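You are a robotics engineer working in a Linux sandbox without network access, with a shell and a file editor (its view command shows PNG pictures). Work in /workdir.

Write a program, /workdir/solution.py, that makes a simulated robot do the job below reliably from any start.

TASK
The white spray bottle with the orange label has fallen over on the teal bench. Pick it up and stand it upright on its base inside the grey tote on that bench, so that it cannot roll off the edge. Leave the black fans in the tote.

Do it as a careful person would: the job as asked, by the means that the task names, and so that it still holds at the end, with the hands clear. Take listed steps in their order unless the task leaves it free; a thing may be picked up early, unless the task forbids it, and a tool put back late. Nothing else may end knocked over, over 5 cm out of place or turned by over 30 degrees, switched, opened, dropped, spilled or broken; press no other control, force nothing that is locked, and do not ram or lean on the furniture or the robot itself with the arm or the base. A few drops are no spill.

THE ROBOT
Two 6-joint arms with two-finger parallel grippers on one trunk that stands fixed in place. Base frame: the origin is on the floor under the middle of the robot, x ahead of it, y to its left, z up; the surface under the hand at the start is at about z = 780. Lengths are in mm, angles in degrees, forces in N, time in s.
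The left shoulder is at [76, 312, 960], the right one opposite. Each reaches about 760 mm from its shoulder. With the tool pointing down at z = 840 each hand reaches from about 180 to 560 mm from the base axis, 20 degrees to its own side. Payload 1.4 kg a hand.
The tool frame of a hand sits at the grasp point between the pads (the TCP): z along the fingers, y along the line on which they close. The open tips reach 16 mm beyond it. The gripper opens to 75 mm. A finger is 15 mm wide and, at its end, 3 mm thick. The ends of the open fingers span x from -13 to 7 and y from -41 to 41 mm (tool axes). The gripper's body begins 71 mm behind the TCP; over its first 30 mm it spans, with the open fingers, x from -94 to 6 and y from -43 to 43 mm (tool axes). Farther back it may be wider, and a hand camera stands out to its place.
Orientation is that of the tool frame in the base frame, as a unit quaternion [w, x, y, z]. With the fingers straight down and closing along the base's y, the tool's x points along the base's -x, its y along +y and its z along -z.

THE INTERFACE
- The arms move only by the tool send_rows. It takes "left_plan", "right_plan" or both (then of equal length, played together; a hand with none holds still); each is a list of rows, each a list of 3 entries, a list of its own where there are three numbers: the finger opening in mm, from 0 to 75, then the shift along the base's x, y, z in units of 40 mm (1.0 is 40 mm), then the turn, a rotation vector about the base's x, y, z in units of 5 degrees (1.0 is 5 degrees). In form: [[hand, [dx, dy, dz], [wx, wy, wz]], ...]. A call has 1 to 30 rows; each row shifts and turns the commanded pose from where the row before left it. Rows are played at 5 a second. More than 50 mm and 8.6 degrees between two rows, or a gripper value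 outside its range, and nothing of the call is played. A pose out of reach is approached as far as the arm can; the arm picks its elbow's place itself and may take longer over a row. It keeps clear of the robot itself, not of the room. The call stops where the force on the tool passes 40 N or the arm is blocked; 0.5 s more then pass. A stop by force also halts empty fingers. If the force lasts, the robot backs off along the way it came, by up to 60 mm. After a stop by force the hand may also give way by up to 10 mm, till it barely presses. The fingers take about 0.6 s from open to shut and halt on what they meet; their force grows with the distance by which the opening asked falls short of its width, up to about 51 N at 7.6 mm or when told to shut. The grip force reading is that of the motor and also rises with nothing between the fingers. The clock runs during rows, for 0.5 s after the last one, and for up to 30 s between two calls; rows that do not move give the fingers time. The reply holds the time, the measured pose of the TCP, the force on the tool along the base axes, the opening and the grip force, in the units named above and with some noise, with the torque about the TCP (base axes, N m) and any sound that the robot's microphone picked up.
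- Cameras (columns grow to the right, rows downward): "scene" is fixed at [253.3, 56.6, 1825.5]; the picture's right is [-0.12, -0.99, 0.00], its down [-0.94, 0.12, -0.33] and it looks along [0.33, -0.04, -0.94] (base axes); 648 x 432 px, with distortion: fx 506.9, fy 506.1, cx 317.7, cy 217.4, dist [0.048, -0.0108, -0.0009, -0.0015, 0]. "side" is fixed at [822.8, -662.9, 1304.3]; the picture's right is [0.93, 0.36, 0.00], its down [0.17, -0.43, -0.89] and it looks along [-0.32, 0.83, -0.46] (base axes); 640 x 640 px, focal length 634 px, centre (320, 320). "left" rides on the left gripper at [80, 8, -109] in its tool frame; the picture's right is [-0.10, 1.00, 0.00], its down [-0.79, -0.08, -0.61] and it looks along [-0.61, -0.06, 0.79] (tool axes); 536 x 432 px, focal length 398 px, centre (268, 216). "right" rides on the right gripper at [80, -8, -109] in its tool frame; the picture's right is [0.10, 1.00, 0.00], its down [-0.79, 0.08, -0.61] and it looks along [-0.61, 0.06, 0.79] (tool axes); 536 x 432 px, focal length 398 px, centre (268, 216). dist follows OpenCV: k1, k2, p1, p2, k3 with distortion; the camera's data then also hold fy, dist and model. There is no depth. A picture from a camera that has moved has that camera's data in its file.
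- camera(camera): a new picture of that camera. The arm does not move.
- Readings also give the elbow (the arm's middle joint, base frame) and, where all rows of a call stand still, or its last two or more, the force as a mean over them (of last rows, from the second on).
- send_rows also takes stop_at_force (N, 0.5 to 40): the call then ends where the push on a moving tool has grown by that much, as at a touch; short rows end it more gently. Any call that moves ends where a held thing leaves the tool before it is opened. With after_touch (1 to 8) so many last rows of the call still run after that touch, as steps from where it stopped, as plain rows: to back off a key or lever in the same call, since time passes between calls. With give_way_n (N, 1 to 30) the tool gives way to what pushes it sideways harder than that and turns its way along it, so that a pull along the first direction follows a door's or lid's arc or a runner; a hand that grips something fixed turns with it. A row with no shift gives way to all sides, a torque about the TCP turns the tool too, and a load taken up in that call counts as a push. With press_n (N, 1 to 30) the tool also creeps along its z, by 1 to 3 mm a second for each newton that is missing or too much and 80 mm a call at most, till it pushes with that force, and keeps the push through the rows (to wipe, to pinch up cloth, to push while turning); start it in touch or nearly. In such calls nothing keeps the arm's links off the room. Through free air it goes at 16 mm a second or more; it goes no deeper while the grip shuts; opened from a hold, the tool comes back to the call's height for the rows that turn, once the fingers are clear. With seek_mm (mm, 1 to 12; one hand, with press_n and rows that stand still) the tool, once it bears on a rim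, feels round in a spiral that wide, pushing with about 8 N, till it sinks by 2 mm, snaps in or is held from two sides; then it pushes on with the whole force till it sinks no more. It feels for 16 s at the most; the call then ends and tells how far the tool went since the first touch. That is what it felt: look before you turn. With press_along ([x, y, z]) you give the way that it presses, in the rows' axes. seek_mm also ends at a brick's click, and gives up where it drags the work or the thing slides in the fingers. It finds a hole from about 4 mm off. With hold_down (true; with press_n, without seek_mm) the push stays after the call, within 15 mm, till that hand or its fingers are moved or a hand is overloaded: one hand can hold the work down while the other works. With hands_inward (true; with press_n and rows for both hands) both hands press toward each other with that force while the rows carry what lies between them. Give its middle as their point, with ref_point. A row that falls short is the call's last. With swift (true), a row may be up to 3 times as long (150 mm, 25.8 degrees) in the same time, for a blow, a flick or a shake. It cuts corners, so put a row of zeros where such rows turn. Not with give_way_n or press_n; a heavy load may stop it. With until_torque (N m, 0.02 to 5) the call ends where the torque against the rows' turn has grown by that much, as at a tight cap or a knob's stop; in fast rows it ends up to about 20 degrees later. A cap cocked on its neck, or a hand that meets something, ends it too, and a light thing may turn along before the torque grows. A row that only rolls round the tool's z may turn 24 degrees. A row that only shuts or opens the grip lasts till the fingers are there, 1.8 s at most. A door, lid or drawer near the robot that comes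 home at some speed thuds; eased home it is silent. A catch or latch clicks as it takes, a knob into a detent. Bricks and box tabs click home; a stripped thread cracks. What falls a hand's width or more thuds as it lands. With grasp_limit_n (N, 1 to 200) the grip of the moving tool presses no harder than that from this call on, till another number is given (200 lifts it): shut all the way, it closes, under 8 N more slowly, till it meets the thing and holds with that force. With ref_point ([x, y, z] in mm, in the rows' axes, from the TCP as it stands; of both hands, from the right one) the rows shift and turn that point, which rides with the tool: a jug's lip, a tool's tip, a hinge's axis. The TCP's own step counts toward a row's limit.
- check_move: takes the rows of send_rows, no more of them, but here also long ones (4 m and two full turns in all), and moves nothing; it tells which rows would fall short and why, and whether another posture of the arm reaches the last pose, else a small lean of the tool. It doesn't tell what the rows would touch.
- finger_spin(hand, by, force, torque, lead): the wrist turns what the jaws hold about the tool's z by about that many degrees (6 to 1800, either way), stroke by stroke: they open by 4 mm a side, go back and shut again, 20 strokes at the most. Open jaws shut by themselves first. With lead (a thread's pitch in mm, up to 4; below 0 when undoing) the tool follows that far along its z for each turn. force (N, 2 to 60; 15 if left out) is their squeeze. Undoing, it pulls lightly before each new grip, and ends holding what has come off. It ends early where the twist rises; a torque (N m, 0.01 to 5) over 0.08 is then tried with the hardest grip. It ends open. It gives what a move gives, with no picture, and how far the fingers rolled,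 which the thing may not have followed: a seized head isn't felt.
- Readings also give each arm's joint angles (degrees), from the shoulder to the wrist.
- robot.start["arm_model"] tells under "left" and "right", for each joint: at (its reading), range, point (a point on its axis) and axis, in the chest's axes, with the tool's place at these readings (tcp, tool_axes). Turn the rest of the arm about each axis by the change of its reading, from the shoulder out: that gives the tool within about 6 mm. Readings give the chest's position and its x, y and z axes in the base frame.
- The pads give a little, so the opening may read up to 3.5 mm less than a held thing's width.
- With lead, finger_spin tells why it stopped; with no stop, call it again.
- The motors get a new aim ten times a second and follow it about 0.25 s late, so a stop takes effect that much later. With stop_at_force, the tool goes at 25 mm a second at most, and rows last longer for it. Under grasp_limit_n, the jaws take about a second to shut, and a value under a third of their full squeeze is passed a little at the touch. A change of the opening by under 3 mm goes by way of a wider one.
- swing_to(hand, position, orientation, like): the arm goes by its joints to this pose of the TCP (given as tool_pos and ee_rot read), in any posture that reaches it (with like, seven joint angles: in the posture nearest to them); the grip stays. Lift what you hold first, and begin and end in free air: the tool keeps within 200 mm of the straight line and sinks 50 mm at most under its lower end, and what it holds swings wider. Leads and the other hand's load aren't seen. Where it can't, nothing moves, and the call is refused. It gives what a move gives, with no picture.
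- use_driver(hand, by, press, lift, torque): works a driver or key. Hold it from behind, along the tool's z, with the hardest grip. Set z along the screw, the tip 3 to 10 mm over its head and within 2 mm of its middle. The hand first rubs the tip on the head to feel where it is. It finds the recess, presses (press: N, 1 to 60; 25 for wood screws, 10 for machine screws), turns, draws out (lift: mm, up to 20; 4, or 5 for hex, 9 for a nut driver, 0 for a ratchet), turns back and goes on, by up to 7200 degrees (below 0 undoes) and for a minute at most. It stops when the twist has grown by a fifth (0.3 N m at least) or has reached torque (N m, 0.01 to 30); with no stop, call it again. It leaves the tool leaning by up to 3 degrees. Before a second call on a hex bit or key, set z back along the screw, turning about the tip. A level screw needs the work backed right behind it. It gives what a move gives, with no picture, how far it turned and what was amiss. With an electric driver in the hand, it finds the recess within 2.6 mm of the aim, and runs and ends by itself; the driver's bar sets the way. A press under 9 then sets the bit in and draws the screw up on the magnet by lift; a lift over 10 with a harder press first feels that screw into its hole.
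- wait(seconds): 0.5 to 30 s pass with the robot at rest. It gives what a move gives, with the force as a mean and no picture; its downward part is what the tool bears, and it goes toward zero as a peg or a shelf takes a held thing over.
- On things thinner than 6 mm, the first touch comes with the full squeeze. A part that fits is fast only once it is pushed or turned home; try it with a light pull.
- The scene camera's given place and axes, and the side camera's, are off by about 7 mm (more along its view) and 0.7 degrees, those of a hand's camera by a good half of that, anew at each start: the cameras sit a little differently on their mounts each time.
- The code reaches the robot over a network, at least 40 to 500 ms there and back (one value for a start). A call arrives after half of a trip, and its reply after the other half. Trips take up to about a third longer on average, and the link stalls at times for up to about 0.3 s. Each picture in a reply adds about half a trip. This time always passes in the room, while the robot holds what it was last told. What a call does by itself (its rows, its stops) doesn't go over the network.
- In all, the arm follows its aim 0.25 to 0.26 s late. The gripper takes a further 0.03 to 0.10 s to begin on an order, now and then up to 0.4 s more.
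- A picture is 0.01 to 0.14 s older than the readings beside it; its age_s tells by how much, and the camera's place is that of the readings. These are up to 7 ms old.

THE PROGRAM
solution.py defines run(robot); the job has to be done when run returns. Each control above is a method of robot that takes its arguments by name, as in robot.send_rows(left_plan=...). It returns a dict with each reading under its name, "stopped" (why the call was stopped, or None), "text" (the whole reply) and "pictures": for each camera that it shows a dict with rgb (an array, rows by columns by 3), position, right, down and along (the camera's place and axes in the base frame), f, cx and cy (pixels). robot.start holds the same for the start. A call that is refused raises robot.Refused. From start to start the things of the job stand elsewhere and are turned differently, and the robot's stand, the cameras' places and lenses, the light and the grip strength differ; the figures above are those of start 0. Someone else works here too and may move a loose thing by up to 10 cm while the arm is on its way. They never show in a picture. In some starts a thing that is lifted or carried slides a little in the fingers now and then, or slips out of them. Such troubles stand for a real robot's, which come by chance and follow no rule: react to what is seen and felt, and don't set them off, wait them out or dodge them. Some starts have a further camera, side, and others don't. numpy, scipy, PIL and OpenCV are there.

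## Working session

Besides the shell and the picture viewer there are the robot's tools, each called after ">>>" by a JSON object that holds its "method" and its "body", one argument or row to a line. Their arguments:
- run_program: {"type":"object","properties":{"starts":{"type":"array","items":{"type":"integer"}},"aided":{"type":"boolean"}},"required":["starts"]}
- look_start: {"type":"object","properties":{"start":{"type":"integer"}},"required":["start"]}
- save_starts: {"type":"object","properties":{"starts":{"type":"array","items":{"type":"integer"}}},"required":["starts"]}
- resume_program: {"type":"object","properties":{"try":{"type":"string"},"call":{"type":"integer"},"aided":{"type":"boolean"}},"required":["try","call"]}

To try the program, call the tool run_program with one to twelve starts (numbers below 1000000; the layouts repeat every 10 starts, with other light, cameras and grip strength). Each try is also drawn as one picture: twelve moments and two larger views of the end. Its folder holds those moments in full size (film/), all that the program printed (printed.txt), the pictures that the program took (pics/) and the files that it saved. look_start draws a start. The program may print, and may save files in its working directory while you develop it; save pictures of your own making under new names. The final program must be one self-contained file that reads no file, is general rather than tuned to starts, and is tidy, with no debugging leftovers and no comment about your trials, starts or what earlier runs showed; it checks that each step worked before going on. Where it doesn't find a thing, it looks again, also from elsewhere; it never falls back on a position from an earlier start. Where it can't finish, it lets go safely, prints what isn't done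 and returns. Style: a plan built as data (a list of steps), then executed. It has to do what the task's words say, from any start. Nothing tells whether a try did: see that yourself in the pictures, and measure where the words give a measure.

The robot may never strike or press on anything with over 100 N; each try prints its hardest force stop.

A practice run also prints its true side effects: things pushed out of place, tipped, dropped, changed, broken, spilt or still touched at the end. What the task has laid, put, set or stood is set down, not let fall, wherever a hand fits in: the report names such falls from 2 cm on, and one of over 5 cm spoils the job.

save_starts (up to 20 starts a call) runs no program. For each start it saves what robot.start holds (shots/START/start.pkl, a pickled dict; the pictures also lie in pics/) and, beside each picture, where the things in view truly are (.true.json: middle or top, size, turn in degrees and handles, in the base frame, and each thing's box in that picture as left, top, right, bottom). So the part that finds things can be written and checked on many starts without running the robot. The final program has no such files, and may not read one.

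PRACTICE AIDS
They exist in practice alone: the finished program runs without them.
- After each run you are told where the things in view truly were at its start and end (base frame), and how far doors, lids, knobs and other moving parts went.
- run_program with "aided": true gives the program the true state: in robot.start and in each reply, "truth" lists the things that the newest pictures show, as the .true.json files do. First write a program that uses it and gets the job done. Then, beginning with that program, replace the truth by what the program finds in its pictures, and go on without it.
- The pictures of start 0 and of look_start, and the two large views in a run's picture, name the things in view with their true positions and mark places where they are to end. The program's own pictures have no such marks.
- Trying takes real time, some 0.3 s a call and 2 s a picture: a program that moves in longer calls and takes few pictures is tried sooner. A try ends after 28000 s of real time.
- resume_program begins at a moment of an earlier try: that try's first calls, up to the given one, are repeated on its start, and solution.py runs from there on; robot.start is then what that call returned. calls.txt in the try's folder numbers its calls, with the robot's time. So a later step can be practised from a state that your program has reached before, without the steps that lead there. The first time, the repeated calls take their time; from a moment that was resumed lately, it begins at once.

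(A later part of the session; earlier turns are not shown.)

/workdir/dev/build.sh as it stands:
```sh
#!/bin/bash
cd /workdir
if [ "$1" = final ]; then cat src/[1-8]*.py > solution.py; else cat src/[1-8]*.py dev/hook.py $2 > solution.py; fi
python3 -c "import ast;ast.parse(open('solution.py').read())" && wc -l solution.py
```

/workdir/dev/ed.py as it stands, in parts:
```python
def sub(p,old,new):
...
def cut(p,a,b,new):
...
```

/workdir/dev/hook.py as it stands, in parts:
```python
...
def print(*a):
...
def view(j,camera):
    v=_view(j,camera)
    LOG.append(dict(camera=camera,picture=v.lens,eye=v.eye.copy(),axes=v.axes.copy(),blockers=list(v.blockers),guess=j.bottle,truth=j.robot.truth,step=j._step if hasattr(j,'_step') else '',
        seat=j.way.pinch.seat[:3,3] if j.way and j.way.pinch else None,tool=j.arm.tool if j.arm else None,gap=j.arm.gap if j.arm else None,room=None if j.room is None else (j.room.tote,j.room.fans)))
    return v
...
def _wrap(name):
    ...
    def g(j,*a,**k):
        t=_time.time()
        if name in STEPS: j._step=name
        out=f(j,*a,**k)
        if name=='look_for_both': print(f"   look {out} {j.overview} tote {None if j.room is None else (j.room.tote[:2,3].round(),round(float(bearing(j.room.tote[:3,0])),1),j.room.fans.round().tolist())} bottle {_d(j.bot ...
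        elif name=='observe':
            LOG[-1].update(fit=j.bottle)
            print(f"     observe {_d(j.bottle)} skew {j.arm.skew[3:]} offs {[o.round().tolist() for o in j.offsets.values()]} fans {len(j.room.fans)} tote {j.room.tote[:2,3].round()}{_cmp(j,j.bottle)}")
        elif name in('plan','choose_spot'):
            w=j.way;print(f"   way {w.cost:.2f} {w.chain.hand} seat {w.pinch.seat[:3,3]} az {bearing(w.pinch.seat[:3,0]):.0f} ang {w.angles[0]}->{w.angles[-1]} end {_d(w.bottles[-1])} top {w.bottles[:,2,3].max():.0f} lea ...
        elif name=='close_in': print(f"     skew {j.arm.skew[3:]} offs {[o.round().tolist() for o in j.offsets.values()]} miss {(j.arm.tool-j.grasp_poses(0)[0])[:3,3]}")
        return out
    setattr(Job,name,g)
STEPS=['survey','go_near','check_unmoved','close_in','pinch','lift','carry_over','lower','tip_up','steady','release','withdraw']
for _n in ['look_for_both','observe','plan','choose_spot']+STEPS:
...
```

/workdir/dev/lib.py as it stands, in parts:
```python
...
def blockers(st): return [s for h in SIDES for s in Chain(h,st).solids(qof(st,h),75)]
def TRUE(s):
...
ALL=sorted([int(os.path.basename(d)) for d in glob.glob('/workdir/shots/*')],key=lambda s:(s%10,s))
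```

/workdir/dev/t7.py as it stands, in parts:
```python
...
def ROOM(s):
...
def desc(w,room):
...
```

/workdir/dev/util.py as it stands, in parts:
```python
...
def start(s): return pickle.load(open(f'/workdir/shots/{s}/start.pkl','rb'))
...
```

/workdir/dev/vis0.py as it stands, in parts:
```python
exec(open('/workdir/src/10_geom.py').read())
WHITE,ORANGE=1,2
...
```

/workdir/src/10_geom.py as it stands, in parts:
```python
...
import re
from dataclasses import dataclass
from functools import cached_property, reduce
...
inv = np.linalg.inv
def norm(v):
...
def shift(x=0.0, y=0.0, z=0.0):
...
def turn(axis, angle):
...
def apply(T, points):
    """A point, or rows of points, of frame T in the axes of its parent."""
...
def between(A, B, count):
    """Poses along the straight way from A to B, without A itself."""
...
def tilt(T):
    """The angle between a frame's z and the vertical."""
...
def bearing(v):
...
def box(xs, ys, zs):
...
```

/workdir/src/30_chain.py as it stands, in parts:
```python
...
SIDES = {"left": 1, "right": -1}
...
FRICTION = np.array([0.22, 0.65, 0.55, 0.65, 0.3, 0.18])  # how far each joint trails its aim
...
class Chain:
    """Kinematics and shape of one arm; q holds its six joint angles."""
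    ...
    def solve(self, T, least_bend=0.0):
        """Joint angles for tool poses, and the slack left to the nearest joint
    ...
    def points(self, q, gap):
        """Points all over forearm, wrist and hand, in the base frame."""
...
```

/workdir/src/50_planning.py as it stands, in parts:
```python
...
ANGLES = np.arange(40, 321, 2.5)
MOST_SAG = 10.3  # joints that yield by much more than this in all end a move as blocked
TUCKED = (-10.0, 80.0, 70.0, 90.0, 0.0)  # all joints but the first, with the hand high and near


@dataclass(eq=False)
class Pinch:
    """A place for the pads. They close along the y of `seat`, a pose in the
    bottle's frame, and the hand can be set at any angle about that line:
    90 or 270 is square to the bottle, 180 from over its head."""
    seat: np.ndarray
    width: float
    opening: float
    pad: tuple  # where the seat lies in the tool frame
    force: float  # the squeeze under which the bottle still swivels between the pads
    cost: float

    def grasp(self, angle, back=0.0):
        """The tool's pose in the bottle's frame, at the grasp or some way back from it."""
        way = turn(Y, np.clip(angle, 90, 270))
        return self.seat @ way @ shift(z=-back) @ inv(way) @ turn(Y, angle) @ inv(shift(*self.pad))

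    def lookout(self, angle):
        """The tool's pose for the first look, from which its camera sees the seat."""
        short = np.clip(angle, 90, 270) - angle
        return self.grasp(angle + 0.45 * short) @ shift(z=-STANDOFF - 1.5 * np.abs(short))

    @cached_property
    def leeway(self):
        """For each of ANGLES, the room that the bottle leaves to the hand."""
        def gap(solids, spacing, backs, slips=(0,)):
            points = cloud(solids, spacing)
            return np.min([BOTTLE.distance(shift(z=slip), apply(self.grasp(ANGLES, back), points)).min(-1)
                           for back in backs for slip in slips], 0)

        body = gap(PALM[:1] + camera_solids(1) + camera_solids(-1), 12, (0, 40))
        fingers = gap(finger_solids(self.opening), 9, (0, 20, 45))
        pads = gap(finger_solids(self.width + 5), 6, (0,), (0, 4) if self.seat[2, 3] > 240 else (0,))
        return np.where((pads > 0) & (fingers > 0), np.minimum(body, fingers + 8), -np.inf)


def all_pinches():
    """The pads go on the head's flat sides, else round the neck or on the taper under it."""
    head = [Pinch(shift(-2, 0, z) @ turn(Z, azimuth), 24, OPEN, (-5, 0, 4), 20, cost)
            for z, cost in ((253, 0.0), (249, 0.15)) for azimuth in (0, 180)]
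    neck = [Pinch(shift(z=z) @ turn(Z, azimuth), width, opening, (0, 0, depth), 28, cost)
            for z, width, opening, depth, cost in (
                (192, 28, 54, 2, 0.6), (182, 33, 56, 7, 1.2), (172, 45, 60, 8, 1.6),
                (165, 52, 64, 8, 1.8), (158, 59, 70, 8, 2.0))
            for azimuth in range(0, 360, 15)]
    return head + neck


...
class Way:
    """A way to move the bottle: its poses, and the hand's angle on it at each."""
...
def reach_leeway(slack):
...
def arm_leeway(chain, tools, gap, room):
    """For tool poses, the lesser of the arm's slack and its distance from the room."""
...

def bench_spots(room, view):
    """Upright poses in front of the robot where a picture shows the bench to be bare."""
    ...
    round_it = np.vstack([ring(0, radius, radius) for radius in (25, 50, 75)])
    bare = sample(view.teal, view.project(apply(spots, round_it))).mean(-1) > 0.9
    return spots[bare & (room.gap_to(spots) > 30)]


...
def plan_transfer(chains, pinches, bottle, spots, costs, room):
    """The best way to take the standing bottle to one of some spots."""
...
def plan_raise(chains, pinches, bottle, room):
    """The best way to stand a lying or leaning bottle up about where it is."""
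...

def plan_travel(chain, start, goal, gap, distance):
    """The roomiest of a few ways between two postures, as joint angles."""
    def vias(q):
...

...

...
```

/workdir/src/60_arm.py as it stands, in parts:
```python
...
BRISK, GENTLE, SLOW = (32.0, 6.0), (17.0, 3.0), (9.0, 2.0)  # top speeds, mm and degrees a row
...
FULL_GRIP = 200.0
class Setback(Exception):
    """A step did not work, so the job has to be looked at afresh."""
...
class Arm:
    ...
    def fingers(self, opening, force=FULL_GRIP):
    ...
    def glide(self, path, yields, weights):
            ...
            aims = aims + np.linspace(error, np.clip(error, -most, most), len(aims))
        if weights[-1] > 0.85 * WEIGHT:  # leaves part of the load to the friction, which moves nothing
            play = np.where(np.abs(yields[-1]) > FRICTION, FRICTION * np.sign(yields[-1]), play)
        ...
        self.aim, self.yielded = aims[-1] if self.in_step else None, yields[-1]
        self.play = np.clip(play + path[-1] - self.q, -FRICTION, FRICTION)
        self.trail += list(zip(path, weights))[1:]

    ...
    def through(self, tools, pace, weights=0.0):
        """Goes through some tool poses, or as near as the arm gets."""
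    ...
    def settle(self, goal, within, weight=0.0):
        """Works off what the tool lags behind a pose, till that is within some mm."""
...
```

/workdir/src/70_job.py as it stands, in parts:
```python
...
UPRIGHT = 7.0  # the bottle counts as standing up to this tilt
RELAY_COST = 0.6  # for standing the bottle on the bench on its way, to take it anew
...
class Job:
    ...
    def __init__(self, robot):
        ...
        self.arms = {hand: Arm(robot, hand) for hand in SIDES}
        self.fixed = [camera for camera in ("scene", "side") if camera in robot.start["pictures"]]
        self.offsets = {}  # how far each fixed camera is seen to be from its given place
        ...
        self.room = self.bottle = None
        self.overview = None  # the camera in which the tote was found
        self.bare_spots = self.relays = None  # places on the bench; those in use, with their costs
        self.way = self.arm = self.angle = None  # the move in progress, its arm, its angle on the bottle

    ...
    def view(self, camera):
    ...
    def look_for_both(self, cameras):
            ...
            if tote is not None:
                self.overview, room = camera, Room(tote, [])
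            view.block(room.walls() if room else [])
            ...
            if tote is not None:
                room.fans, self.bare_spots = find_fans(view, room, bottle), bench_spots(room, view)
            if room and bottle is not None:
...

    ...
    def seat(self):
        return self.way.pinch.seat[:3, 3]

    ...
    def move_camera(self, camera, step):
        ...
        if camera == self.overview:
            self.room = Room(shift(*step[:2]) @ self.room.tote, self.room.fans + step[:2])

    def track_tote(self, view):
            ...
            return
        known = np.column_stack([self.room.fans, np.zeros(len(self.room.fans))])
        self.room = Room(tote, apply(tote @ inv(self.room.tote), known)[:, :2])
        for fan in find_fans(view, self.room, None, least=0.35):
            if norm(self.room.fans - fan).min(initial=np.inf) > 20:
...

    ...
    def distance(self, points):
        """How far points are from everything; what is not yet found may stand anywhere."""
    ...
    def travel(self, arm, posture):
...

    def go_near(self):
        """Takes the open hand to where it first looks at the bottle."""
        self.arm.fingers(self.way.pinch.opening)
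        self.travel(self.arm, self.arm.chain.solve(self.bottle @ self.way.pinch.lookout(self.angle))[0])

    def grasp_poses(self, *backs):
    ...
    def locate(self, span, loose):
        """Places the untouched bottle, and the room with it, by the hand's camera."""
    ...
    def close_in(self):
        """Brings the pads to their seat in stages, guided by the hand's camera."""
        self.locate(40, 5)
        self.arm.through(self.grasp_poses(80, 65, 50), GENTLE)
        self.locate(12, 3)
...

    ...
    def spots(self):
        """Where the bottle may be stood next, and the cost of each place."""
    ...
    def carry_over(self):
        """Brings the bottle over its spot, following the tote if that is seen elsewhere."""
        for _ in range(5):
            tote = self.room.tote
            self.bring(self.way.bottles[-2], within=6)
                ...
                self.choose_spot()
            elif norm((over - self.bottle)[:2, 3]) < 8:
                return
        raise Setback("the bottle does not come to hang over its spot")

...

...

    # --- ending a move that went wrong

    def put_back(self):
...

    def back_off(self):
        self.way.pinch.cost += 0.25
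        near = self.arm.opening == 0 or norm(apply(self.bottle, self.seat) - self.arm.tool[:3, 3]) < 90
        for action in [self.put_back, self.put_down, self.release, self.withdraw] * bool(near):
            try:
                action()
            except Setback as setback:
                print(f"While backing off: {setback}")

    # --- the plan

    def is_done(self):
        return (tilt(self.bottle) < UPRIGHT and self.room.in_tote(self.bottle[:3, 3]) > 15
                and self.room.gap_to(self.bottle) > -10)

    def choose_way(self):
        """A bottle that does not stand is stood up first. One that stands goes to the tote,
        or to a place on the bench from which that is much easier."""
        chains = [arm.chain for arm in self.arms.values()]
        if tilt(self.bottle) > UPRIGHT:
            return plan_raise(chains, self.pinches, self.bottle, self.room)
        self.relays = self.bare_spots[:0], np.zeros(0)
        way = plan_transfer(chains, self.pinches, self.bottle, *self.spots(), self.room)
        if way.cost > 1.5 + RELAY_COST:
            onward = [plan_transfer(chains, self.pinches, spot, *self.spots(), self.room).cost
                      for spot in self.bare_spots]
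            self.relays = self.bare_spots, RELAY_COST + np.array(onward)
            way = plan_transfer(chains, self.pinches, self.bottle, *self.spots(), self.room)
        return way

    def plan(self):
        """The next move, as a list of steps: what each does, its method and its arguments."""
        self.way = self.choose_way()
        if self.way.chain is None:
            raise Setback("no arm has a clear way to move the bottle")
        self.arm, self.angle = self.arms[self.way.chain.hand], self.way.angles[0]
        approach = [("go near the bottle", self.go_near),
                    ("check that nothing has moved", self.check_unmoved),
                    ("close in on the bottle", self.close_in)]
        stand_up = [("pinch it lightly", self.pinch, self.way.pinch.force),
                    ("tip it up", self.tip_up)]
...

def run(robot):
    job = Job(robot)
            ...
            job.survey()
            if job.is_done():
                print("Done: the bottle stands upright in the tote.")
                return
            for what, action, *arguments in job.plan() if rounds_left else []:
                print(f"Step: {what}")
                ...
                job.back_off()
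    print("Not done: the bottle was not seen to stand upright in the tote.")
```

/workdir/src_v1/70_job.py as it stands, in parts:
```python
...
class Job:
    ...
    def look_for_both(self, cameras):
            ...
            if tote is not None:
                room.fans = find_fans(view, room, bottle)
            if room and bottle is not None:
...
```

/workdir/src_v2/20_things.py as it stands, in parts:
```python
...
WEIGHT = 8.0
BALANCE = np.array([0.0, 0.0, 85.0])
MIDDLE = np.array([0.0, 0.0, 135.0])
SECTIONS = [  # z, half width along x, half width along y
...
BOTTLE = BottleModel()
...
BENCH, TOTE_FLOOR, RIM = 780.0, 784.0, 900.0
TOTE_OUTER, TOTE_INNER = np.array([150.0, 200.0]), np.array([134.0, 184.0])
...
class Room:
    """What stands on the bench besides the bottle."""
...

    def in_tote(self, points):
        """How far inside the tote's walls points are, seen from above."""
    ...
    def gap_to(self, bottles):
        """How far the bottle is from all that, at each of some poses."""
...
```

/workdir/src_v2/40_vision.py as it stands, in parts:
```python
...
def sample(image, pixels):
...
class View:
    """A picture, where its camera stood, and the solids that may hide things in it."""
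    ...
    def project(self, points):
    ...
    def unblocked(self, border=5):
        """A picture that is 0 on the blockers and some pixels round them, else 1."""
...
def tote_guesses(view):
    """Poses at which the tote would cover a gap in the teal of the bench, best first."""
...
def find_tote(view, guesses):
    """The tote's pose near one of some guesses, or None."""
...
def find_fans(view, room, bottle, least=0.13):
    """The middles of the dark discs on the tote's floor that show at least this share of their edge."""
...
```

```bash
cd /workdir; cp -r src src_v3; cat > /tmp/e.py <<'E'
exec(open('dev/ed.py').read())
T='src/20_things.py';P='src/50_planning.py';A='src/60_arm.py';J='src/70_job.py'
sub(T,'''    def in_tote(self, points):''','''    def moved(self, move):
        """The room after a move of the tote, which takes the fans along."""
        return Room(move @ self.tote, self.fans @ move[:2, :2].T + move[:2, 3])

    def in_tote(self, points):''')
sub(P,'''                (192, 28, 54, 2, 0.6), (182, 33, 56, 7, 1.2), (172, 45, 60, 8, 1.6),
                (165, 52, 64, 8, 1.8), (158, 59, 70, 8, 2.0))
''','''                (192, 28, 54, 2, 0.6), (182, 33, 56, 5, 1.2), (172, 45, 60, 8, 2.0))
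''')
sub(P,'''def bench_spots(room, view):''','''def is_bare(view, points):
    """For each group of points on the bench, whether a picture shows it to be free there."""
    return sample(view.teal, view.project(points)).mean(-1) > 0.9


def bench_spots(room, view):''')
sub(P,'''    bare = sample(view.teal, view.project(apply(spots, round_it))).mean(-1) > 0.9
    return spots[bare & (room.gap_to(spots) > 30)]''','''    return spots[is_bare(view, apply(spots, round_it)) & (room.gap_to(spots) > 30)]''')
sub(P,'''def plan_travel(''','''@dataclass
class Shove:
    """A way to slide the tote; its poses and directions are in the tote's frame."""
    cost: float = np.inf
    chain: Chain = None
    hold: np.ndarray = None  # the tool's pose on the wall
    away: np.ndarray = None  # the way off the wall
    moves: np.ndarray = None  # the tote's poses, from where it stands
    pinched: bool = False

    def off_wall(self, *parts):
        return shift(*np.outer(self.away, parts)) @ self.hold

    def risk(self, bottle, room):
        tools = room.tote @ self.off_wall(1, 0.6, 0.3, 0)
        beside = BOTTLE.distance(bottle, self.chain.points(self.chain.solve(tools)[0], WALL_OPENING))
        slack = self.chain.solve(room.tote @ self.moves @ self.hold)[1]
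        return risk(min(arm_leeway(self.chain, tools[:-1], WALL_OPENING, room).min(),
                        beside.min(), reach_leeway(slack).min()))


def plan_draw(chains, pinches, bottle, room, view):
    """The best way to bring a bottle that lies in the tote within reach: one side
    wall is pinched and pulled, so that the tote swings about its other end."""
    best = Shove()
    for side, angle in itertools.product((1, -1), (12, 17)):
        hold = shift(-58, side * (TOTE_OUTER[1] - 8), RIM - 17) @ turn(Y, 120)
        pivot = hold[:3, 3] - [0, side * SWING, 0]
        moves = shift(*pivot) @ turn(Z, side * np.linspace(0, angle, 8)) @ shift(*-pivot)
        front = box([-TOTE_OUTER[0] - 20], np.linspace(-1, 1, 20) * TOTE_OUTER[1], [BENCH])
        if not is_bare(view, apply(room.tote @ moves, front)).all():
            continue
        move = room.tote @ moves[-1] @ inv(room.tote)
        cost = DRAW_COST + angle / 30 + plan_raise(chains, pinches, move @ bottle, room.moved(move)).cost
        for chain in chains:
            shove = Shove(cost, chain, hold, np.array([-20, 0, 80]), moves, pinched=True)
            shove.cost += shove.risk(bottle, room)
            best = shove if shove.cost < best.cost else best
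    return best


def plan_push(chains, bottle, room, home):
    """The best way to push the tote back by its near wall, at the end that is
    farther from its old place; None if neither end has far to go."""
    back = inv(room.tote) @ home
    holds = shift(-TOTE_OUTER[0] - 16, [-150, 150], RIM - 28) @ turn(Y, 115)
    to_go = (back @ holds - holds)[:, 0, 3]
    if to_go.max() < 22:
        return None
    moves = np.array([np.eye(4), *between(np.eye(4), back, 7)])
    shoves = [Shove(0, chain, holds[to_go.argmax()], np.array([-70, 0, 25]), moves) for chain in chains]
    for shove in shoves:
        shove.cost = shove.risk(bottle, room)
    return min(shoves, key=lambda shove: shove.cost)


def plan_look(chain, pinches, bottle, room):
    """A pinch and an angle whose lookout leaves the arm much room, just for looking from there."""
    best = Way()
    for pinch in (pinch for pinch in pinches if pinch.width < 30):
        tools = bottle @ pinch.lookout(ANGLES)
        costs = (risk(arm_leeway(chain, tools, pinch.opening, room) / 2) + risk(pinch.leeway) / 4
                 + np.abs(chain.solve(tools)[0][:, 4:] - [90, 0]).sum(1) / 200 + np.abs(tilt(tools) - 115) / 200)
        if costs.min() < best.cost:
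            best = Way(costs.min(), chain, pinch, bottle[None], ANGLES[[costs.argmin()]])
    return best


def plan_travel(''')
sub(P,'''TUCKED = ''','''WALL_OPENING = 58.0
SWING = 420.0  # how far from a pulled wall the point lies about which the tote turns
DRAW_COST = 0.4  # for drawing the tote nearer and pushing it back afterwards
TUCKED = ''')
sub(A,'''        if weights[-1] > 0.85 * WEIGHT:  # leaves''','''        eased = weights[-1] > 0.85 * WEIGHT
        if eased:  # leaves''')
sub(A,'''        self.play = np.clip(play + path[-1] - self.q, -FRICTION, FRICTION)''','''        self.play = play if eased else np.clip(play + path[-1] - self.q, -FRICTION, FRICTION)''')

sub(J,'''        self.overview = None  # the camera in which the tote was found
        self.bare_spots = self.relays = None  # places on the bench; those in use, with their costs
''','''        self.overview = self.chart = None  # the camera in which the tote was found, and that view
        self.relays = None  # places on the bench where the bottle may be stood, with their costs
        self.shove = self.home = None  # the tote's move in progress, and its pose before the first
''')
sub(J,'''                self.overview, room = camera, Room(tote, [])''','''                self.overview, self.chart, room = camera, view, Room(tote, [])''')
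sub(J,'''                room.fans, self.bare_spots = find_fans(view, room, bottle), bench_spots(room, view)''','''                room.fans = find_fans(view, room, bottle)''')
sub(J,'''Room(shift(*step[:2]) @ self.room.tote, self.room.fans + step[:2])''','''self.room.moved(shift(*step[:2]))''')
sub(J,'''        known = np.column_stack([self.room.fans, np.zeros(len(self.room.fans))])
        self.room = Room(tote, apply(tote @ inv(self.room.tote), known)[:, :2])
''','''        self.room = self.room.moved(tote @ inv(self.room.tote))
''')
sub(J,'''        for _ in range(5):
            tote = self.room.tote''','''        for tolerance in (8, 10, 12, 15, 20):
            tote = self.room.tote''')
sub(J,'''[:2, 3]) < 8:
                return''','''[:2, 3]) < tolerance:
                return''')
sub(J,'''    # --- ending a move that went wrong
''','''    # --- moving the tote

    @property
    def tote_frame(self):
        """The tote's pose, at the height at which the hand's camera has seen the bottle in it."""
        return shift(z=(self.bottle - self.way.bottles[0])[2, 3]) @ self.room.tote

    def go_to_wall(self):
        self.arm.fingers(WALL_OPENING)
        self.travel(self.arm, self.arm.chain.solve(self.tote_frame @ self.shove.off_wall(1)[0])[0])

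    def meet_wall(self):
        tools = self.tote_frame @ self.shove.off_wall(0.6, 0.3, 0)
        self.arm.through(tools, GENTLE)
        if self.shove.pinched:
            self.arm.settle(tools[-1], 4)
            self.arm.fingers(0)
            if not 8 < self.arm.gap < 22:
                raise Setback(f"the fingers shut on {self.arm.gap:.0f} mm, not on the tote's wall")

    def slide_tote(self, seen_at):
        self.home = seen_at if self.home is None else self.home
        self.arm.through(self.tote_frame @ self.shove.moves[1:] @ self.shove.hold, SLOW)
        move = self.room.tote @ self.shove.moves[-1] @ inv(self.room.tote)
        self.room, self.bottle = self.room.moved(move), move @ self.bottle

    def leave_wall(self):
        self.arm.fingers(WALL_OPENING)
        tool = self.arm.tool
        self.arm.through(between(tool, shift(*self.room.tote[:3, :3] @ self.shove.away) @ tool, 4), GENTLE)

    # --- ending a move that went wrong
''')
cut(J,'''    def back_off(self):''','''def run(robot):''','''    def back_off(self):
        if self.shove:
            actions = [self.leave_wall]
        else:
            self.way.pinch.cost += 0.25
            near = self.arm.opening == 0 or norm(apply(self.bottle, self.seat) - self.arm.tool[:3, 3]) < 90
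            actions = [self.put_back, self.put_down, self.release, self.withdraw] if near else []
        for action in actions:
            try:
                action()
            except Setback as setback:
                print(f"While backing off: {setback}")

    # --- the plan

    def bottle_is_placed(self):
        return (tilt(self.bottle) < UPRIGHT and self.room.in_tote(self.bottle[:3, 3]) > 15
                and self.room.gap_to(self.bottle) > -10)

    def choose_transfer(self):
        """A standing bottle goes to the tote, or to a place on the bench from which that is much easier."""
        places = bench_spots(self.room, self.chart)
        self.relays = places[:0], np.zeros(0)
        way = plan_transfer(self.chains, self.pinches, self.bottle, *self.spots(), self.room)
        if way.cost > 1.5 + RELAY_COST:
            onward = [plan_transfer(self.chains, self.pinches, place, *self.spots(), self.room).cost
                      for place in places]
            self.relays = places, RELAY_COST + np.array(onward)
            way = plan_transfer(self.chains, self.pinches, self.bottle, *self.spots(), self.room)
        return way

    def choose_move(self):
        """The way to move the bottle or the shove for the tote, whichever is to come next."""
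        if self.bottle_is_placed():
            return None if self.home is None else plan_push(self.chains, self.bottle, self.room, self.home)
        if tilt(self.bottle) < UPRIGHT:
            return self.choose_transfer()
        moves = [plan_raise(self.chains, self.pinches, self.bottle, self.room)]
        if moves[0].cost > 3 + DRAW_COST and self.room.in_tote(apply(self.bottle, BALANCE)) > 0:
            moves.append(plan_draw(self.chains, self.pinches, self.bottle, self.room, self.chart))
        return min(moves, key=lambda move: move.cost)

    def plan(self):
        """The next move as a list of steps (what each does, its method, its arguments); none if all is done."""
        move = self.choose_move()
        if move is None:
            return []
        self.shove = move if isinstance(move, Shove) else None
        if self.shove and move.cost < np.inf:
            move = plan_look(move.chain, self.pinches, self.bottle, self.room)
        if move.cost == np.inf:
            raise Setback("no arm has a clear way for the next move")
        self.way, self.arm, self.angle = move, self.arms[move.chain.hand], move.angles[0]
        check = ("check that nothing has moved", self.check_unmoved)
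        approach = [("go near the bottle", self.go_near),
                    check,
                    ("look at it closely", self.locate, 40, 5)]
        shove = [("go to the tote's wall", self.go_to_wall),
                 check,
                 ("take hold of the wall", self.meet_wall),
                 ("slide the tote", self.slide_tote, self.room.tote),
                 ("leave the wall", self.leave_wall)]
        stand_up = [("close in on it", self.close_in),
                    ("pinch it lightly", self.pinch, move.pinch.force),
                    ("tip it up", self.tip_up)]
        carry = [("close in on it", self.close_in),
                 ("pinch it firmly", self.pinch, FULL_GRIP),
                 ("lift it", self.lift),
                 ("choose its spot", self.choose_spot),
                 ("carry it over the spot", self.carry_over),
                 ("lower it", self.lower)]
        leave = [("check that it stands", self.steady),
                 ("let go of it", self.release),
                 ("take the hand away", self.withdraw)]
        if self.shove:
            return approach + shove
        return approach + (stand_up if tilt(self.bottle) > UPRIGHT else carry) + leave


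''')
sub(J,'''        self.locate(40, 5)
        self.arm.through(self.grasp_poses(80''','''        self.arm.through(self.grasp_poses(80''')
sub(J,'''        self.fixed = [camera''','''        self.chains = [arm.chain for arm in self.arms.values()]
        self.fixed = [camera''')
sub(J,'''            if job.is_done():
                print("Done: the bottle stands upright in the tote.")
                return
            for what, action, *arguments in job.plan() if rounds_left else []:''','''            steps = job.plan()
            if not steps:
                print("Done: the bottle stands upright in the tote.")
                return
            for what, action, *arguments in steps if rounds_left else []:''')
sub(J,'''    print("Not done: the bottle was not seen to stand upright in the tote.")''','''    if job.room and job.bottle is not None and job.bottle_is_placed():
        print("Not done: the bottle stands in the tote, but the tote is not back in its place.")
    else:
        print("Not done: the bottle was not seen to stand upright in the tote.")''')
H='dev/hook.py'
sub(H,"""        elif name in('plan','choose_spot'):
""","""        elif name=='plan' and not out: pass
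        elif name in('plan','choose_spot'):
            if j.shove: print(f"   shove {j.shove.cost:.2f} pinched {j.shove.pinched} hold {j.shove.hold[:3,3]} move {j.shove.moves[-1][:2,3]} {bearing(j.shove.moves[-1][:3,0]):.1f}")
""")
sub(H,"lean {tilt(w.bottles[-2]):.0f}","lean {tilt(w.bottles[-2:][0]):.0f}")
sub(H,"'release','withdraw']","'release','withdraw','go_to_wall','meet_wall','slide_tote','leave_wall']")
E
cat dev/ed.py; python3 /tmp/e.py && dev/build.sh dev; cat > dev/t14.py <<'E'
from t7 import *
for s in (7,17,27,37,47):
    st=start(s);chains=[Chain(h,st) for h in SIDES];room=ROOM(7);B=TRUE(7)
    V=View(st['pictures']['scene'],np.eye(4),blockers(st));t=find_tote(V,tote_guesses(V));M=t@inv(room.tote);room=room.moved(M);B=M@B
    t0=time.time();w=plan_raise(chains,P,B,room);print(s,t[:2,3],'direct',round(w.cost,2),round(time.time()-t0))
    t0=time.time();sh=plan_draw(chains,P,B,room,V);print('  draw',sh.cost,sh.chain and (sh.chain.hand,bearing(sh.moves[-1][:3,0]),sh.risk(B,room)),round(time.time()-t0))
    if not sh.chain: continue
    l=plan_look(sh.chain,P,B,room);T=B@l.pinch.lookout(l.angles[0]);print('  look',l.cost,l.pinch.seat[:3,3],bearing(l.pinch.seat[:3,0]),l.angles,T[:3,3],tilt(T)-90,l.chain.solve(T))
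    M=room.tote@sh.moves[-1]@inv(room.tote);r2=room.moved(M);w=plan_raise(chains,P,M@B,r2);print('  ',desc(w,r2))
    B2=w.bottles[-1];sh=plan_push(chains,B2,r2,room.tote);print('  push',sh.cost,sh.chain.hand,sh.hold[:3,3])
    l=plan_look(sh.chain,P,B2,r2);T=B2@l.pinch.lookout(l.angles[0]);print('  look',l.cost,l.pinch.seat[:3,3],bearing(l.pinch.seat[:3,0]),l.angles,T[:3,3],tilt(T)-90,l.chain.solve(T))
E
python3 dev/t14.py
```

```text
def sub(p,old,new):
    s=open(p).read();assert s.count(old)==1,(p,old,s.count(old));open(p,'w').write(s.replace(old,new))
def cut(p,a,b,new):
    s=open(p).read();i=s.index(a);j=s.index(b,i) if b else len(s);open(p,'w').write(s[:i]+new+s[j:])
1747 solution.py
7 [724.31  75.57] direct inf 4
  draw 4.042185804904448 ('left', np.float64(12.0), array(0.19)) 8Traceback (most recent call last):
  File "/workdir/dev/t14.py", line 8, in <module>
    l=plan_look(sh.chain,P,B,room);T=B@l.pinch.lookout(l.angles[0]);print('  look',l.cost,l.pinch.seat[:3,3],bearing(l.pinch.seat[:3,0]),l.angles,T[:3,3],tilt(T)-90,l.chain.solve(T))
                                       ^^^^^^^^^^^^^^^
AttributeError: 'NoneType' object has no attribute 'lookout'
```

```bash
cd /workdir; cat > /tmp/e.py <<'E'
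exec(open('dev/ed.py').read())
T='src/20_things.py';P='src/50_planning.py';A='src/60_arm.py';J='src/70_job.py'
sub(T,'''MIDDLE = np''','''NECK = np.array([0.0, 0.0, 190.0])
MIDDLE = np''')
cut(P,'''@dataclass
class Shove:''','''def plan_travel(''','''@dataclass
class Shove:
    """A way to slide the tote. The hand gets its bearings from the bottle in it."""
    cost: float = np.inf
    chain: Chain = None
    bottle: np.ndarray = None
    lookout: np.ndarray = None  # the tool's pose for looking at the bottle
    holds: np.ndarray = None  # its poses on the way to the wall, in the tote's frame
    moves: np.ndarray = None  # the tote's poses, in that frame as well
    pinched: bool = False


def plan_shove(chains, hold, away, moves, bottle, room):
    """The best way to slide the tote from a given hold on its wall, which is left along `away`."""
    def leeway(chain, tools):
        points = chain.points(chain.solve(tools)[0], WALL_OPENING)
        return np.minimum(arm_leeway(chain, tools, WALL_OPENING, room), BOTTLE.distance(bottle, points).min(-1))

    holds, neck = shift(*np.outer(away, (1, 0.6, 0.3, 0))) @ hold, apply(bottle, NECK)
    pitch, back = box((20, 30, 40), (140, 180, 220, 260), [0]).T[:2]
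    shoves = []
    for chain in chains:
        lookouts = shift(*neck) @ turn(Z, bearing(neck - chain.foot)) @ turn(Y, 90 + pitch) @ shift(z=-back)
        costs = risk(leeway(chain, lookouts) / 2) + (back - 140) / 600
        slack = chain.solve(room.tote @ moves @ hold)[1]
        cost = costs.min() + risk(min(*leeway(chain, room.tote @ holds[:-1]), *reach_leeway(slack)))
        shoves.append(Shove(cost, chain, bottle, lookouts[costs.argmin()], holds, moves))
    return min(shoves, key=lambda shove: shove.cost)


def plan_draw(chains, pinches, bottle, room, view):
    """The best way to bring a bottle that lies in the tote within reach: one side
    wall is pinched and pulled, so that the tote swings about its other end."""
    best = Shove()
    front = box([-TOTE_OUTER[0] - 20], np.linspace(-1, 1, 20) * TOTE_OUTER[1], [BENCH])
    for side, angle in itertools.product((1, -1), (13, 18)):
        hold = shift(-58, side * (TOTE_OUTER[1] - 8), RIM - 17) @ turn(Y, 120)
        pivot = hold[:3, 3] - [0, side * SWING, 0]
        moves = shift(*pivot) @ turn(Z, side * np.linspace(0, angle, 8)) @ shift(*-pivot)
        shove = plan_shove(chains, hold, (-20, 0, 80), moves, bottle, room)
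        cost = shove.cost + DRAW_COST + angle / 30
        if cost < best.cost and is_bare(view, apply(room.tote @ moves, front)).all():
            move = room.tote @ moves[-1] @ inv(room.tote)
            cost += plan_raise(chains, pinches, move @ bottle, room.moved(move)).cost
            best = replace(shove, cost=cost, pinched=True) if cost < best.cost else best
    return best


def plan_push(chains, bottle, room, home):
    """The best way to push the tote back by its near wall, at the end that is
    farther from its old place; None if neither end has far to go."""
    back = inv(room.tote) @ home
    holds = shift(-TOTE_OUTER[0] - 16, [-150, 150], RIM - 28) @ turn(Y, 115)
    to_go = (back @ holds - holds)[:, 0, 3]
    if to_go.max() < 22:
        return None
    moves = np.array([np.eye(4), *between(np.eye(4), back, 7)])
    return plan_shove(chains, holds[to_go.argmax()], (-70, 0, 25), moves, bottle, room)


''')
sub(P,'DRAW_COST = 0.4','DRAW_COST = 0.2')
sub('src/10_geom.py','import dataclass','import dataclass, replace')
cut(J,'''    @property
    def tote_frame(self):''','''    # --- ending a move that went wrong''','''    @property
    def tote_frame(self):
        """The tote's pose, at the height at which the hand's camera has seen the bottle in it."""
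        return shift(z=(self.bottle - self.shove.bottle)[2, 3]) @ self.room.tote

    def go_to_wall(self):
        self.go_to(self.tote_frame @ self.shove.holds[0], WALL_OPENING)

    def meet_wall(self):
        tools = self.tote_frame @ self.shove.holds[1:]
        self.arm.through(tools, GENTLE)
        if self.shove.pinched:
            self.arm.settle(tools[-1], 4)
            self.arm.fingers(0)
            if not 8 < self.arm.gap < 22:
                raise Setback(f"the fingers shut on {self.arm.gap:.0f} mm, not on the tote's wall")

    def slide_tote(self, seen_at):
        self.home = seen_at if self.home is None else self.home
        self.arm.through(self.tote_frame @ self.shove.moves[1:] @ self.shove.holds[-1], SLOW)
        move = self.room.tote @ self.shove.moves[-1] @ inv(self.room.tote)
        self.room, self.bottle = self.room.moved(move), move @ self.bottle

    def leave_wall(self):
        self.arm.fingers(WALL_OPENING)
        self.arm.through(self.arm.tool @ inv(self.shove.holds[-1]) @ self.shove.holds[-2::-1], GENTLE)

''')
sub(J,'''    def go_near(self):
        """Takes the open hand to where it first looks at the bottle."""
        self.arm.fingers(self.way.pinch.opening)
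        self.travel(self.arm, self.arm.chain.solve(self.bottle @ self.way.pinch.lookout(self.angle))[0])
''','''    def go_to(self, tool, opening):
        if opening != self.arm.opening:
            self.arm.fingers(opening)
        self.travel(self.arm, self.arm.chain.solve(tool)[0])
''')
sub(J,'''        return self.way.pinch.seat[:3, 3]''','''        return NECK if self.shove else self.way.pinch.seat[:3, 3]''')
cut(J,'''    def plan(self):''','''def run(robot):''','''    def steps_for_tote(self):
        return [("go near the bottle", self.go_to, self.shove.lookout, WALL_OPENING),
                ("check that nothing has moved", self.check_unmoved),
                ("look at the bottle closely", self.locate, 40, 5),
                ("go to the tote's wall", self.go_to_wall),
                ("check that nothing has moved", self.check_unmoved),
                ("take hold of the wall", self.meet_wall),
                ("slide the tote", self.slide_tote, self.room.tote),
                ("leave the wall", self.leave_wall)]

    def steps_for_bottle(self):
        pinch = self.way.pinch
        approach = [("go near the bottle", self.go_to, self.bottle @ pinch.lookout(self.angle), pinch.opening),
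                    ("check that nothing has moved", self.check_unmoved),
                    ("look at the bottle closely", self.locate, 40, 5),
                    ("close in on it", self.close_in)]
        stand_up = [("pinch it lightly", self.pinch, pinch.force),
                    ("tip it up", self.tip_up)]
        carry = [("pinch it firmly", self.pinch, FULL_GRIP),
                 ("lift it", self.lift),
                 ("choose its spot", self.choose_spot),
                 ("carry it over the spot", self.carry_over),
                 ("lower it", self.lower)]
        leave = [("check that it stands", self.steady),
                 ("let go of it", self.release),
                 ("take the hand away", self.withdraw)]
        return approach + (stand_up if tilt(self.bottle) > UPRIGHT else carry) + leave

    def plan(self):
        """The next move as a list of steps (what each does, its method, its arguments); none if all is done."""
        move = self.choose_move()
        if move is None:
            return []
        if move.cost == np.inf:
            raise Setback("no arm has a clear way for the next move")
        self.arm = self.arms[move.chain.hand]
        if isinstance(move, Shove):
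            self.shove = move
            return self.steps_for_tote()
        self.shove, self.way, self.angle = None, move, move.angles[0]
        return self.steps_for_bottle()


''')
H='dev/hook.py'
sub(H,"""            if j.shove: print(f"   shove {j.shove.cost:.2f} pinched {j.shove.pinched} hold {j.shove.hold[:3,3]} move {j.shove.moves[-1][:2,3]} {bearing(j.shove.moves[-1][:3,0]):.1f}")
""","")
sub(H,"""        elif name in('plan','choose_spot'):
""","""        elif name=='plan' and j.shove: print(f"   shove {j.shove.cost:.2f} pinched {j.shove.pinched} hold {j.shove.holds[-1][:3,3]} move {j.shove.moves[-1][:2,3]} {bearing(j.shove.moves[-1][:3,0]):.1f} {_time.time()-t:.0f}s")
        elif name in('plan','choose_spot'):
""")
sub(H,"seat=j.way.pinch.seat[:3,3] if j.way and j.way.pinch else None","seat=j.seat if j.arm else None")
sub(H,"'go_near',","'go_to','locate',")
E
python3 /tmp/e.py && dev/build.sh dev; cat > dev/t14.py <<'E'
from t7 import *
for s in (7,17,27,37,47):
    st=start(s);chains=[Chain(h,st) for h in SIDES];room=ROOM(7);B=TRUE(7)
    V=View(st['pictures']['scene'],np.eye(4),blockers(st));t=find_tote(V,tote_guesses(V));M=t@inv(room.tote);room=room.moved(M);B=M@B
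    t0=time.time();w=plan_raise(chains,P,B,room);print(s,t[:2,3],'direct',round(w.cost,2),round(time.time()-t0))
    t0=time.time();sh=plan_draw(chains,P,B,room,V);print('  draw',sh.cost,sh.chain and (sh.chain.hand,bearing(sh.moves[-1][:3,0])),round(time.time()-t0))
    if not sh.chain: continue
    T=sh.lookout;print('  look',T[:3,3],tilt(T)-90,sh.chain.solve(T))
    M=room.tote@sh.moves[-1]@inv(room.tote);r2=room.moved(M);w=plan_raise(chains,P,M@B,r2);print('  ',desc(w,r2))
    B2=w.bottles[-1];sh=plan_push(chains,B2,r2,room.tote);print('  push',sh.cost,sh.chain.hand,sh.holds[-1][:3,3])
    T=sh.lookout;print('  look',T[:3,3],tilt(T)-90,sh.chain.solve(T))
E
python3 dev/t14.py
```

```text
1744 solution.py
7 [724.31  75.57] direct inf 4
  draw 3.9091972704461178 ('left', np.float64(13.0)) 8
  look [666.59 229.12 982.19] 29.999999999999986 (array([ 6.66, 35.84, 75.58,  8.58, 90.  , -0.  ]), np.float64(61.821560429380206))
   cost 3.05 left seat [  0.   0. 182.] az 90 ang 60.0->97.5 pitch 56->82 end [560. 179. 784.] yaw -73 top 809 gap 14 slack 20 lee 19 load 0 lean 4 q5 [112. 132.]
  push 0.20967914892519893 left [-166.  150.  872.]
  look [ 441.73  207.69 1044.  ] 29.999999999999986 (array([ 13.59, -14.32, 121.17,  13.15,  90.  ,   0.  ]), np.float64(53.83238766172485))
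17 [729.99  31.  ] direct inf 2
  draw 4.165629416501994 ('left', np.float64(13.0)) 7
  look [671.59 194.3  982.19] 29.999999999999986 (array([ 9.79, 38.27, 71.53, 10.2 , 90.  ,  0.  ]), np.float64(57.76986853607931))
   cost 3.30 left seat [  0.   0. 182.] az 90 ang 57.5->97.5 pitch 59->82 end [564. 132. 784.] yaw -73 top 809 gap 14 slack 13 lee 17 load 0 lean 4 q5 [117. 139.]
  push 0.20193112419082254 left [-166.  150.  872.]
  look [ 448.78  170.57 1044.  ] 29.999999999999986 (array([ 18.39, -10.52, 118.16,  12.36,  90.  ,   0.  ]), np.float64(56.84044148191137))
27 [719.26  36.15] direct inf 2
  draw 4.001272221533821 ('left', np.float64(13.0)) 3
  look [659.39 199.65 982.19] 29.999999999999986 (array([ 9.51, 35.09, 76.75,  8.17, 90.  ,  0.  ]), np.float64(62.985390480652164))
   cost 3.14 left seat [  0.   0. 182.] az 90 ang 60.0->100.0 pitch 56->80 end [552. 136. 784.] yaw -72 top 809 gap 14 slack 17 lee 19 load 0 lean 4 q5 [116. 139.]
  push 0.2073748112371263 left [-166.  150.  872.]
  look [ 437.12  174.23 1044.  ] 29.999999999999986 (array([ 18.46, -13.25, 120.32,  12.93,  90.  ,  -0.  ]), np.float64(54.68072505354202))
37 [711.3   52.78] direct inf 2
  draw inf None 0
47 [715.    53.03] direct inf 2
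  draw 3.932162606875769 ('left', np.float64(13.0)) 9
  look [654.22 213.48 982.19] 29.999999999999986 (array([ 8.28, 33.39, 79.5 ,  7.11, 90.  , -0.  ]), np.float64(65.73880390654483))
   cost 3.08 left seat [  0.   0. 182.] az 90 ang 60.0->100.0 pitch 56->80 end [548. 152. 784.] yaw -72 top 809 gap 14 slack 26 lee 19 load 0 lean 4 q5 [115. 138.]
  push 0.21180080031854304 left [-166.  150.  872.]
  look [ 431.55  187.41 1044.  ] 29.999999999999986 (array([ 16.85, -15.34, 121.92,  13.43,  90.  ,  -0.  ]), np.float64(53.08189828411204))
```

```bash
cd /workdir; cat > /tmp/t.py <<'E'
import sys;sys.path.insert(0,'/workdir/dev')
from t7 import *
ims=[]
for s in (37,7):
    st=start(s);V=View(st['pictures']['scene'],np.eye(4),blockers(st));t=find_tote(V,tote_guesses(V))
    front = box([-TOTE_OUTER[0] - 20], np.linspace(-1, 1, 20) * TOTE_OUTER[1], [BENCH])
    pivot=np.array([-58,192-420,0]);moves = shift(*pivot) @ turn(Z, np.linspace(0, 16, 8)) @ shift(*-pivot)
    p=V.project(apply(t@moves,front));print(sample(V.teal,p).mean(-1))
    im=V.rgb.astype('u1').copy()
    for q,v in zip(p.reshape(-1,2),sample(V.teal,p).ravel()): cv2.circle(im,tuple(q.round().astype(int)),1,(255,0,0) if v<0.9 else (0,0,255),-1)
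    ims.append(im[60:360,120:520])
cv2.imwrite('/tmp/m.png',np.hstack(ims)[...,::-1])
for s in ALL:
    st=start(s);V=View(st['pictures']['scene'],np.eye(4),blockers(st));t=find_tote(V,tote_guesses(V))
    if s%10==7: print(s,sample(V.teal,V.project(apply(t@moves,front))).mean(-1))
E
python3 /tmp/t.py
```

```text
[0.   0.1  0.53 0.69 0.77 0.81 0.85 0.87]
[1. 1. 1. 1. 1. 1. 1. 1.]
7 [1. 1. 1. 1. 1. 1. 1. 1.]
17 [1.   1.   1.   0.98 0.95 0.95 0.95 0.95]
27 [0.99 0.95 0.95 1.   1.   0.99 0.93 0.95]
37 [0.   0.1  0.53 0.69 0.77 0.81 0.85 0.87]
47 [1. 1. 1. 1. 1. 1. 1. 1.]
107 [0.99 1.   1.   1.   1.   1.   1.   1.  ]
777777 [1.   1.   1.   1.   1.   0.95 0.95 0.95]
```

View /tmp/m.png

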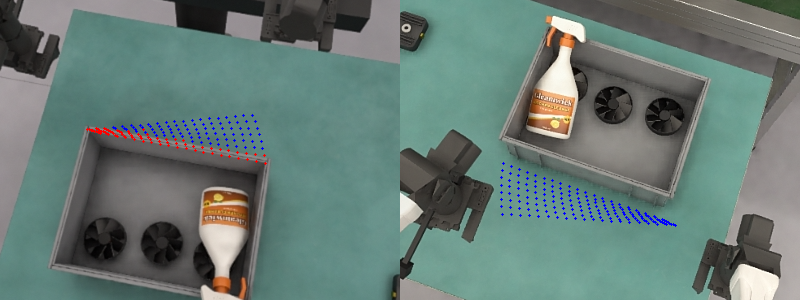

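```bash
cd /workdir; cat > /tmp/e.py <<'E'
exec(open('dev/ed.py').read())
P='src/50_planning.py'
sub(P,'''    """For each group of points on the bench, whether a picture shows it to be free there."""
    return sample(view.teal, view.project(points)).mean(-1) > 0.9''','''    """For each group of points on the bench, whether a picture shows nothing unknown there."""
    return sample((1 - view.teal) * view.unblocked(), view.project(points)).mean(-1) < 0.1''')
sub(P,'''    for side, angle in itertools.product((1, -1), (13, 18)):''','''    for side in (1, -1):''')
sub(P,'''np.linspace(0, angle, 8)) @ shift(*-pivot)''','''np.linspace(0, 16, 8)) @ shift(*-pivot)''')
sub(P,'''shove.cost + DRAW_COST + angle / 30''','''shove.cost + DRAW_COST''')
sub(P,'DRAW_COST = 0.2','DRAW_COST = 0.5')
E
python3 /tmp/e.py && dev/build.sh dev
```

```text
1744 solution.py
```

>>> {"method": "run_program", "body": {
  "starts": [7,37],
  "aided": true
}}

```text
start 7: the program ran to its end; ended at 216 s after 62 calls; force stops 0; side effects: none; picture: runs/021_start7/film.png
truly, at the start (base frame, mm): spray bottle middle [754.0, 185.0, 868.0], turned -85.0 degrees; grey fan tote 3 top [708.0, 50.0, 784.0], turned 0.0 degrees; spare fan middle [765.0, 51.0, 793.0], turned 46.0 degrees
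truly, at the end (base frame, mm): spray bottle middle [583.0, 173.0, 919.0], turned -81.0 degrees; grey fan tote 3 top [698.0, 66.0, 784.0], turned 4.0 degrees; spare fan middle [760.0, 67.0, 793.0], turned 48.0 degrees; spray bottle trigger middle [577.0, 209.0, 1009.0], turned to -0.0 degrees (shut 0.0, open 20.0)
truly, parts that move: spray bottle trigger turns from 0 (shut) to 20 (open) degrees: -0 at the start, -0 to -0 on the way, -0 at the end
Done: the bottle stands upright in the tote.

start 37: the program ran to its end; ended at 467 s after 144 calls; force stops 0; side effects: side tote was pushed out of place; picture: runs/021_start37/film.png
truly, at the start (base frame, mm): spray bottle middle [754.0, 185.0, 868.0], turned -85.0 degrees; grey fan tote 3 top [708.0, 50.0, 784.0], turned 0.0 degrees; spare fan middle [765.0, 51.0, 793.0], turned 46.0 degrees
truly, at the end (base frame, mm): spray bottle middle [609.0, 188.0, 862.0], turned -90.0 degrees; grey fan tote 3 top [586.0, 48.0, 784.0], turned -2.0 degrees; spare fan middle [651.0, 46.0, 793.0], turned 44.0 degrees
truly, parts that move: spray bottle trigger turns from 0 (shut) to 20 (open) degrees: -0 at the start, -0 to -0 on the way, -0 at the end
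Setback: the fingers shut on 42 mm, not on their seat
Setback: the fingers shut on 44 mm, not on their seat
Setback: the fingers shut on 42 mm, not on their seat
Setback: the move was stopped in row 9 (left hand): the held thing left the tool; the commanded pose is now the measured one
While backing off: there is nothing between the fingers
Setback: the fingers shut on 41 mm, not on their seat
Setback: the move was stopped in row 9 (left hand): the held thing left the tool; the commanded pose is now the measured one
While backing off: there is nothing between the fingers
Not done: the bottle was not seen to stand upright in the tote.
```

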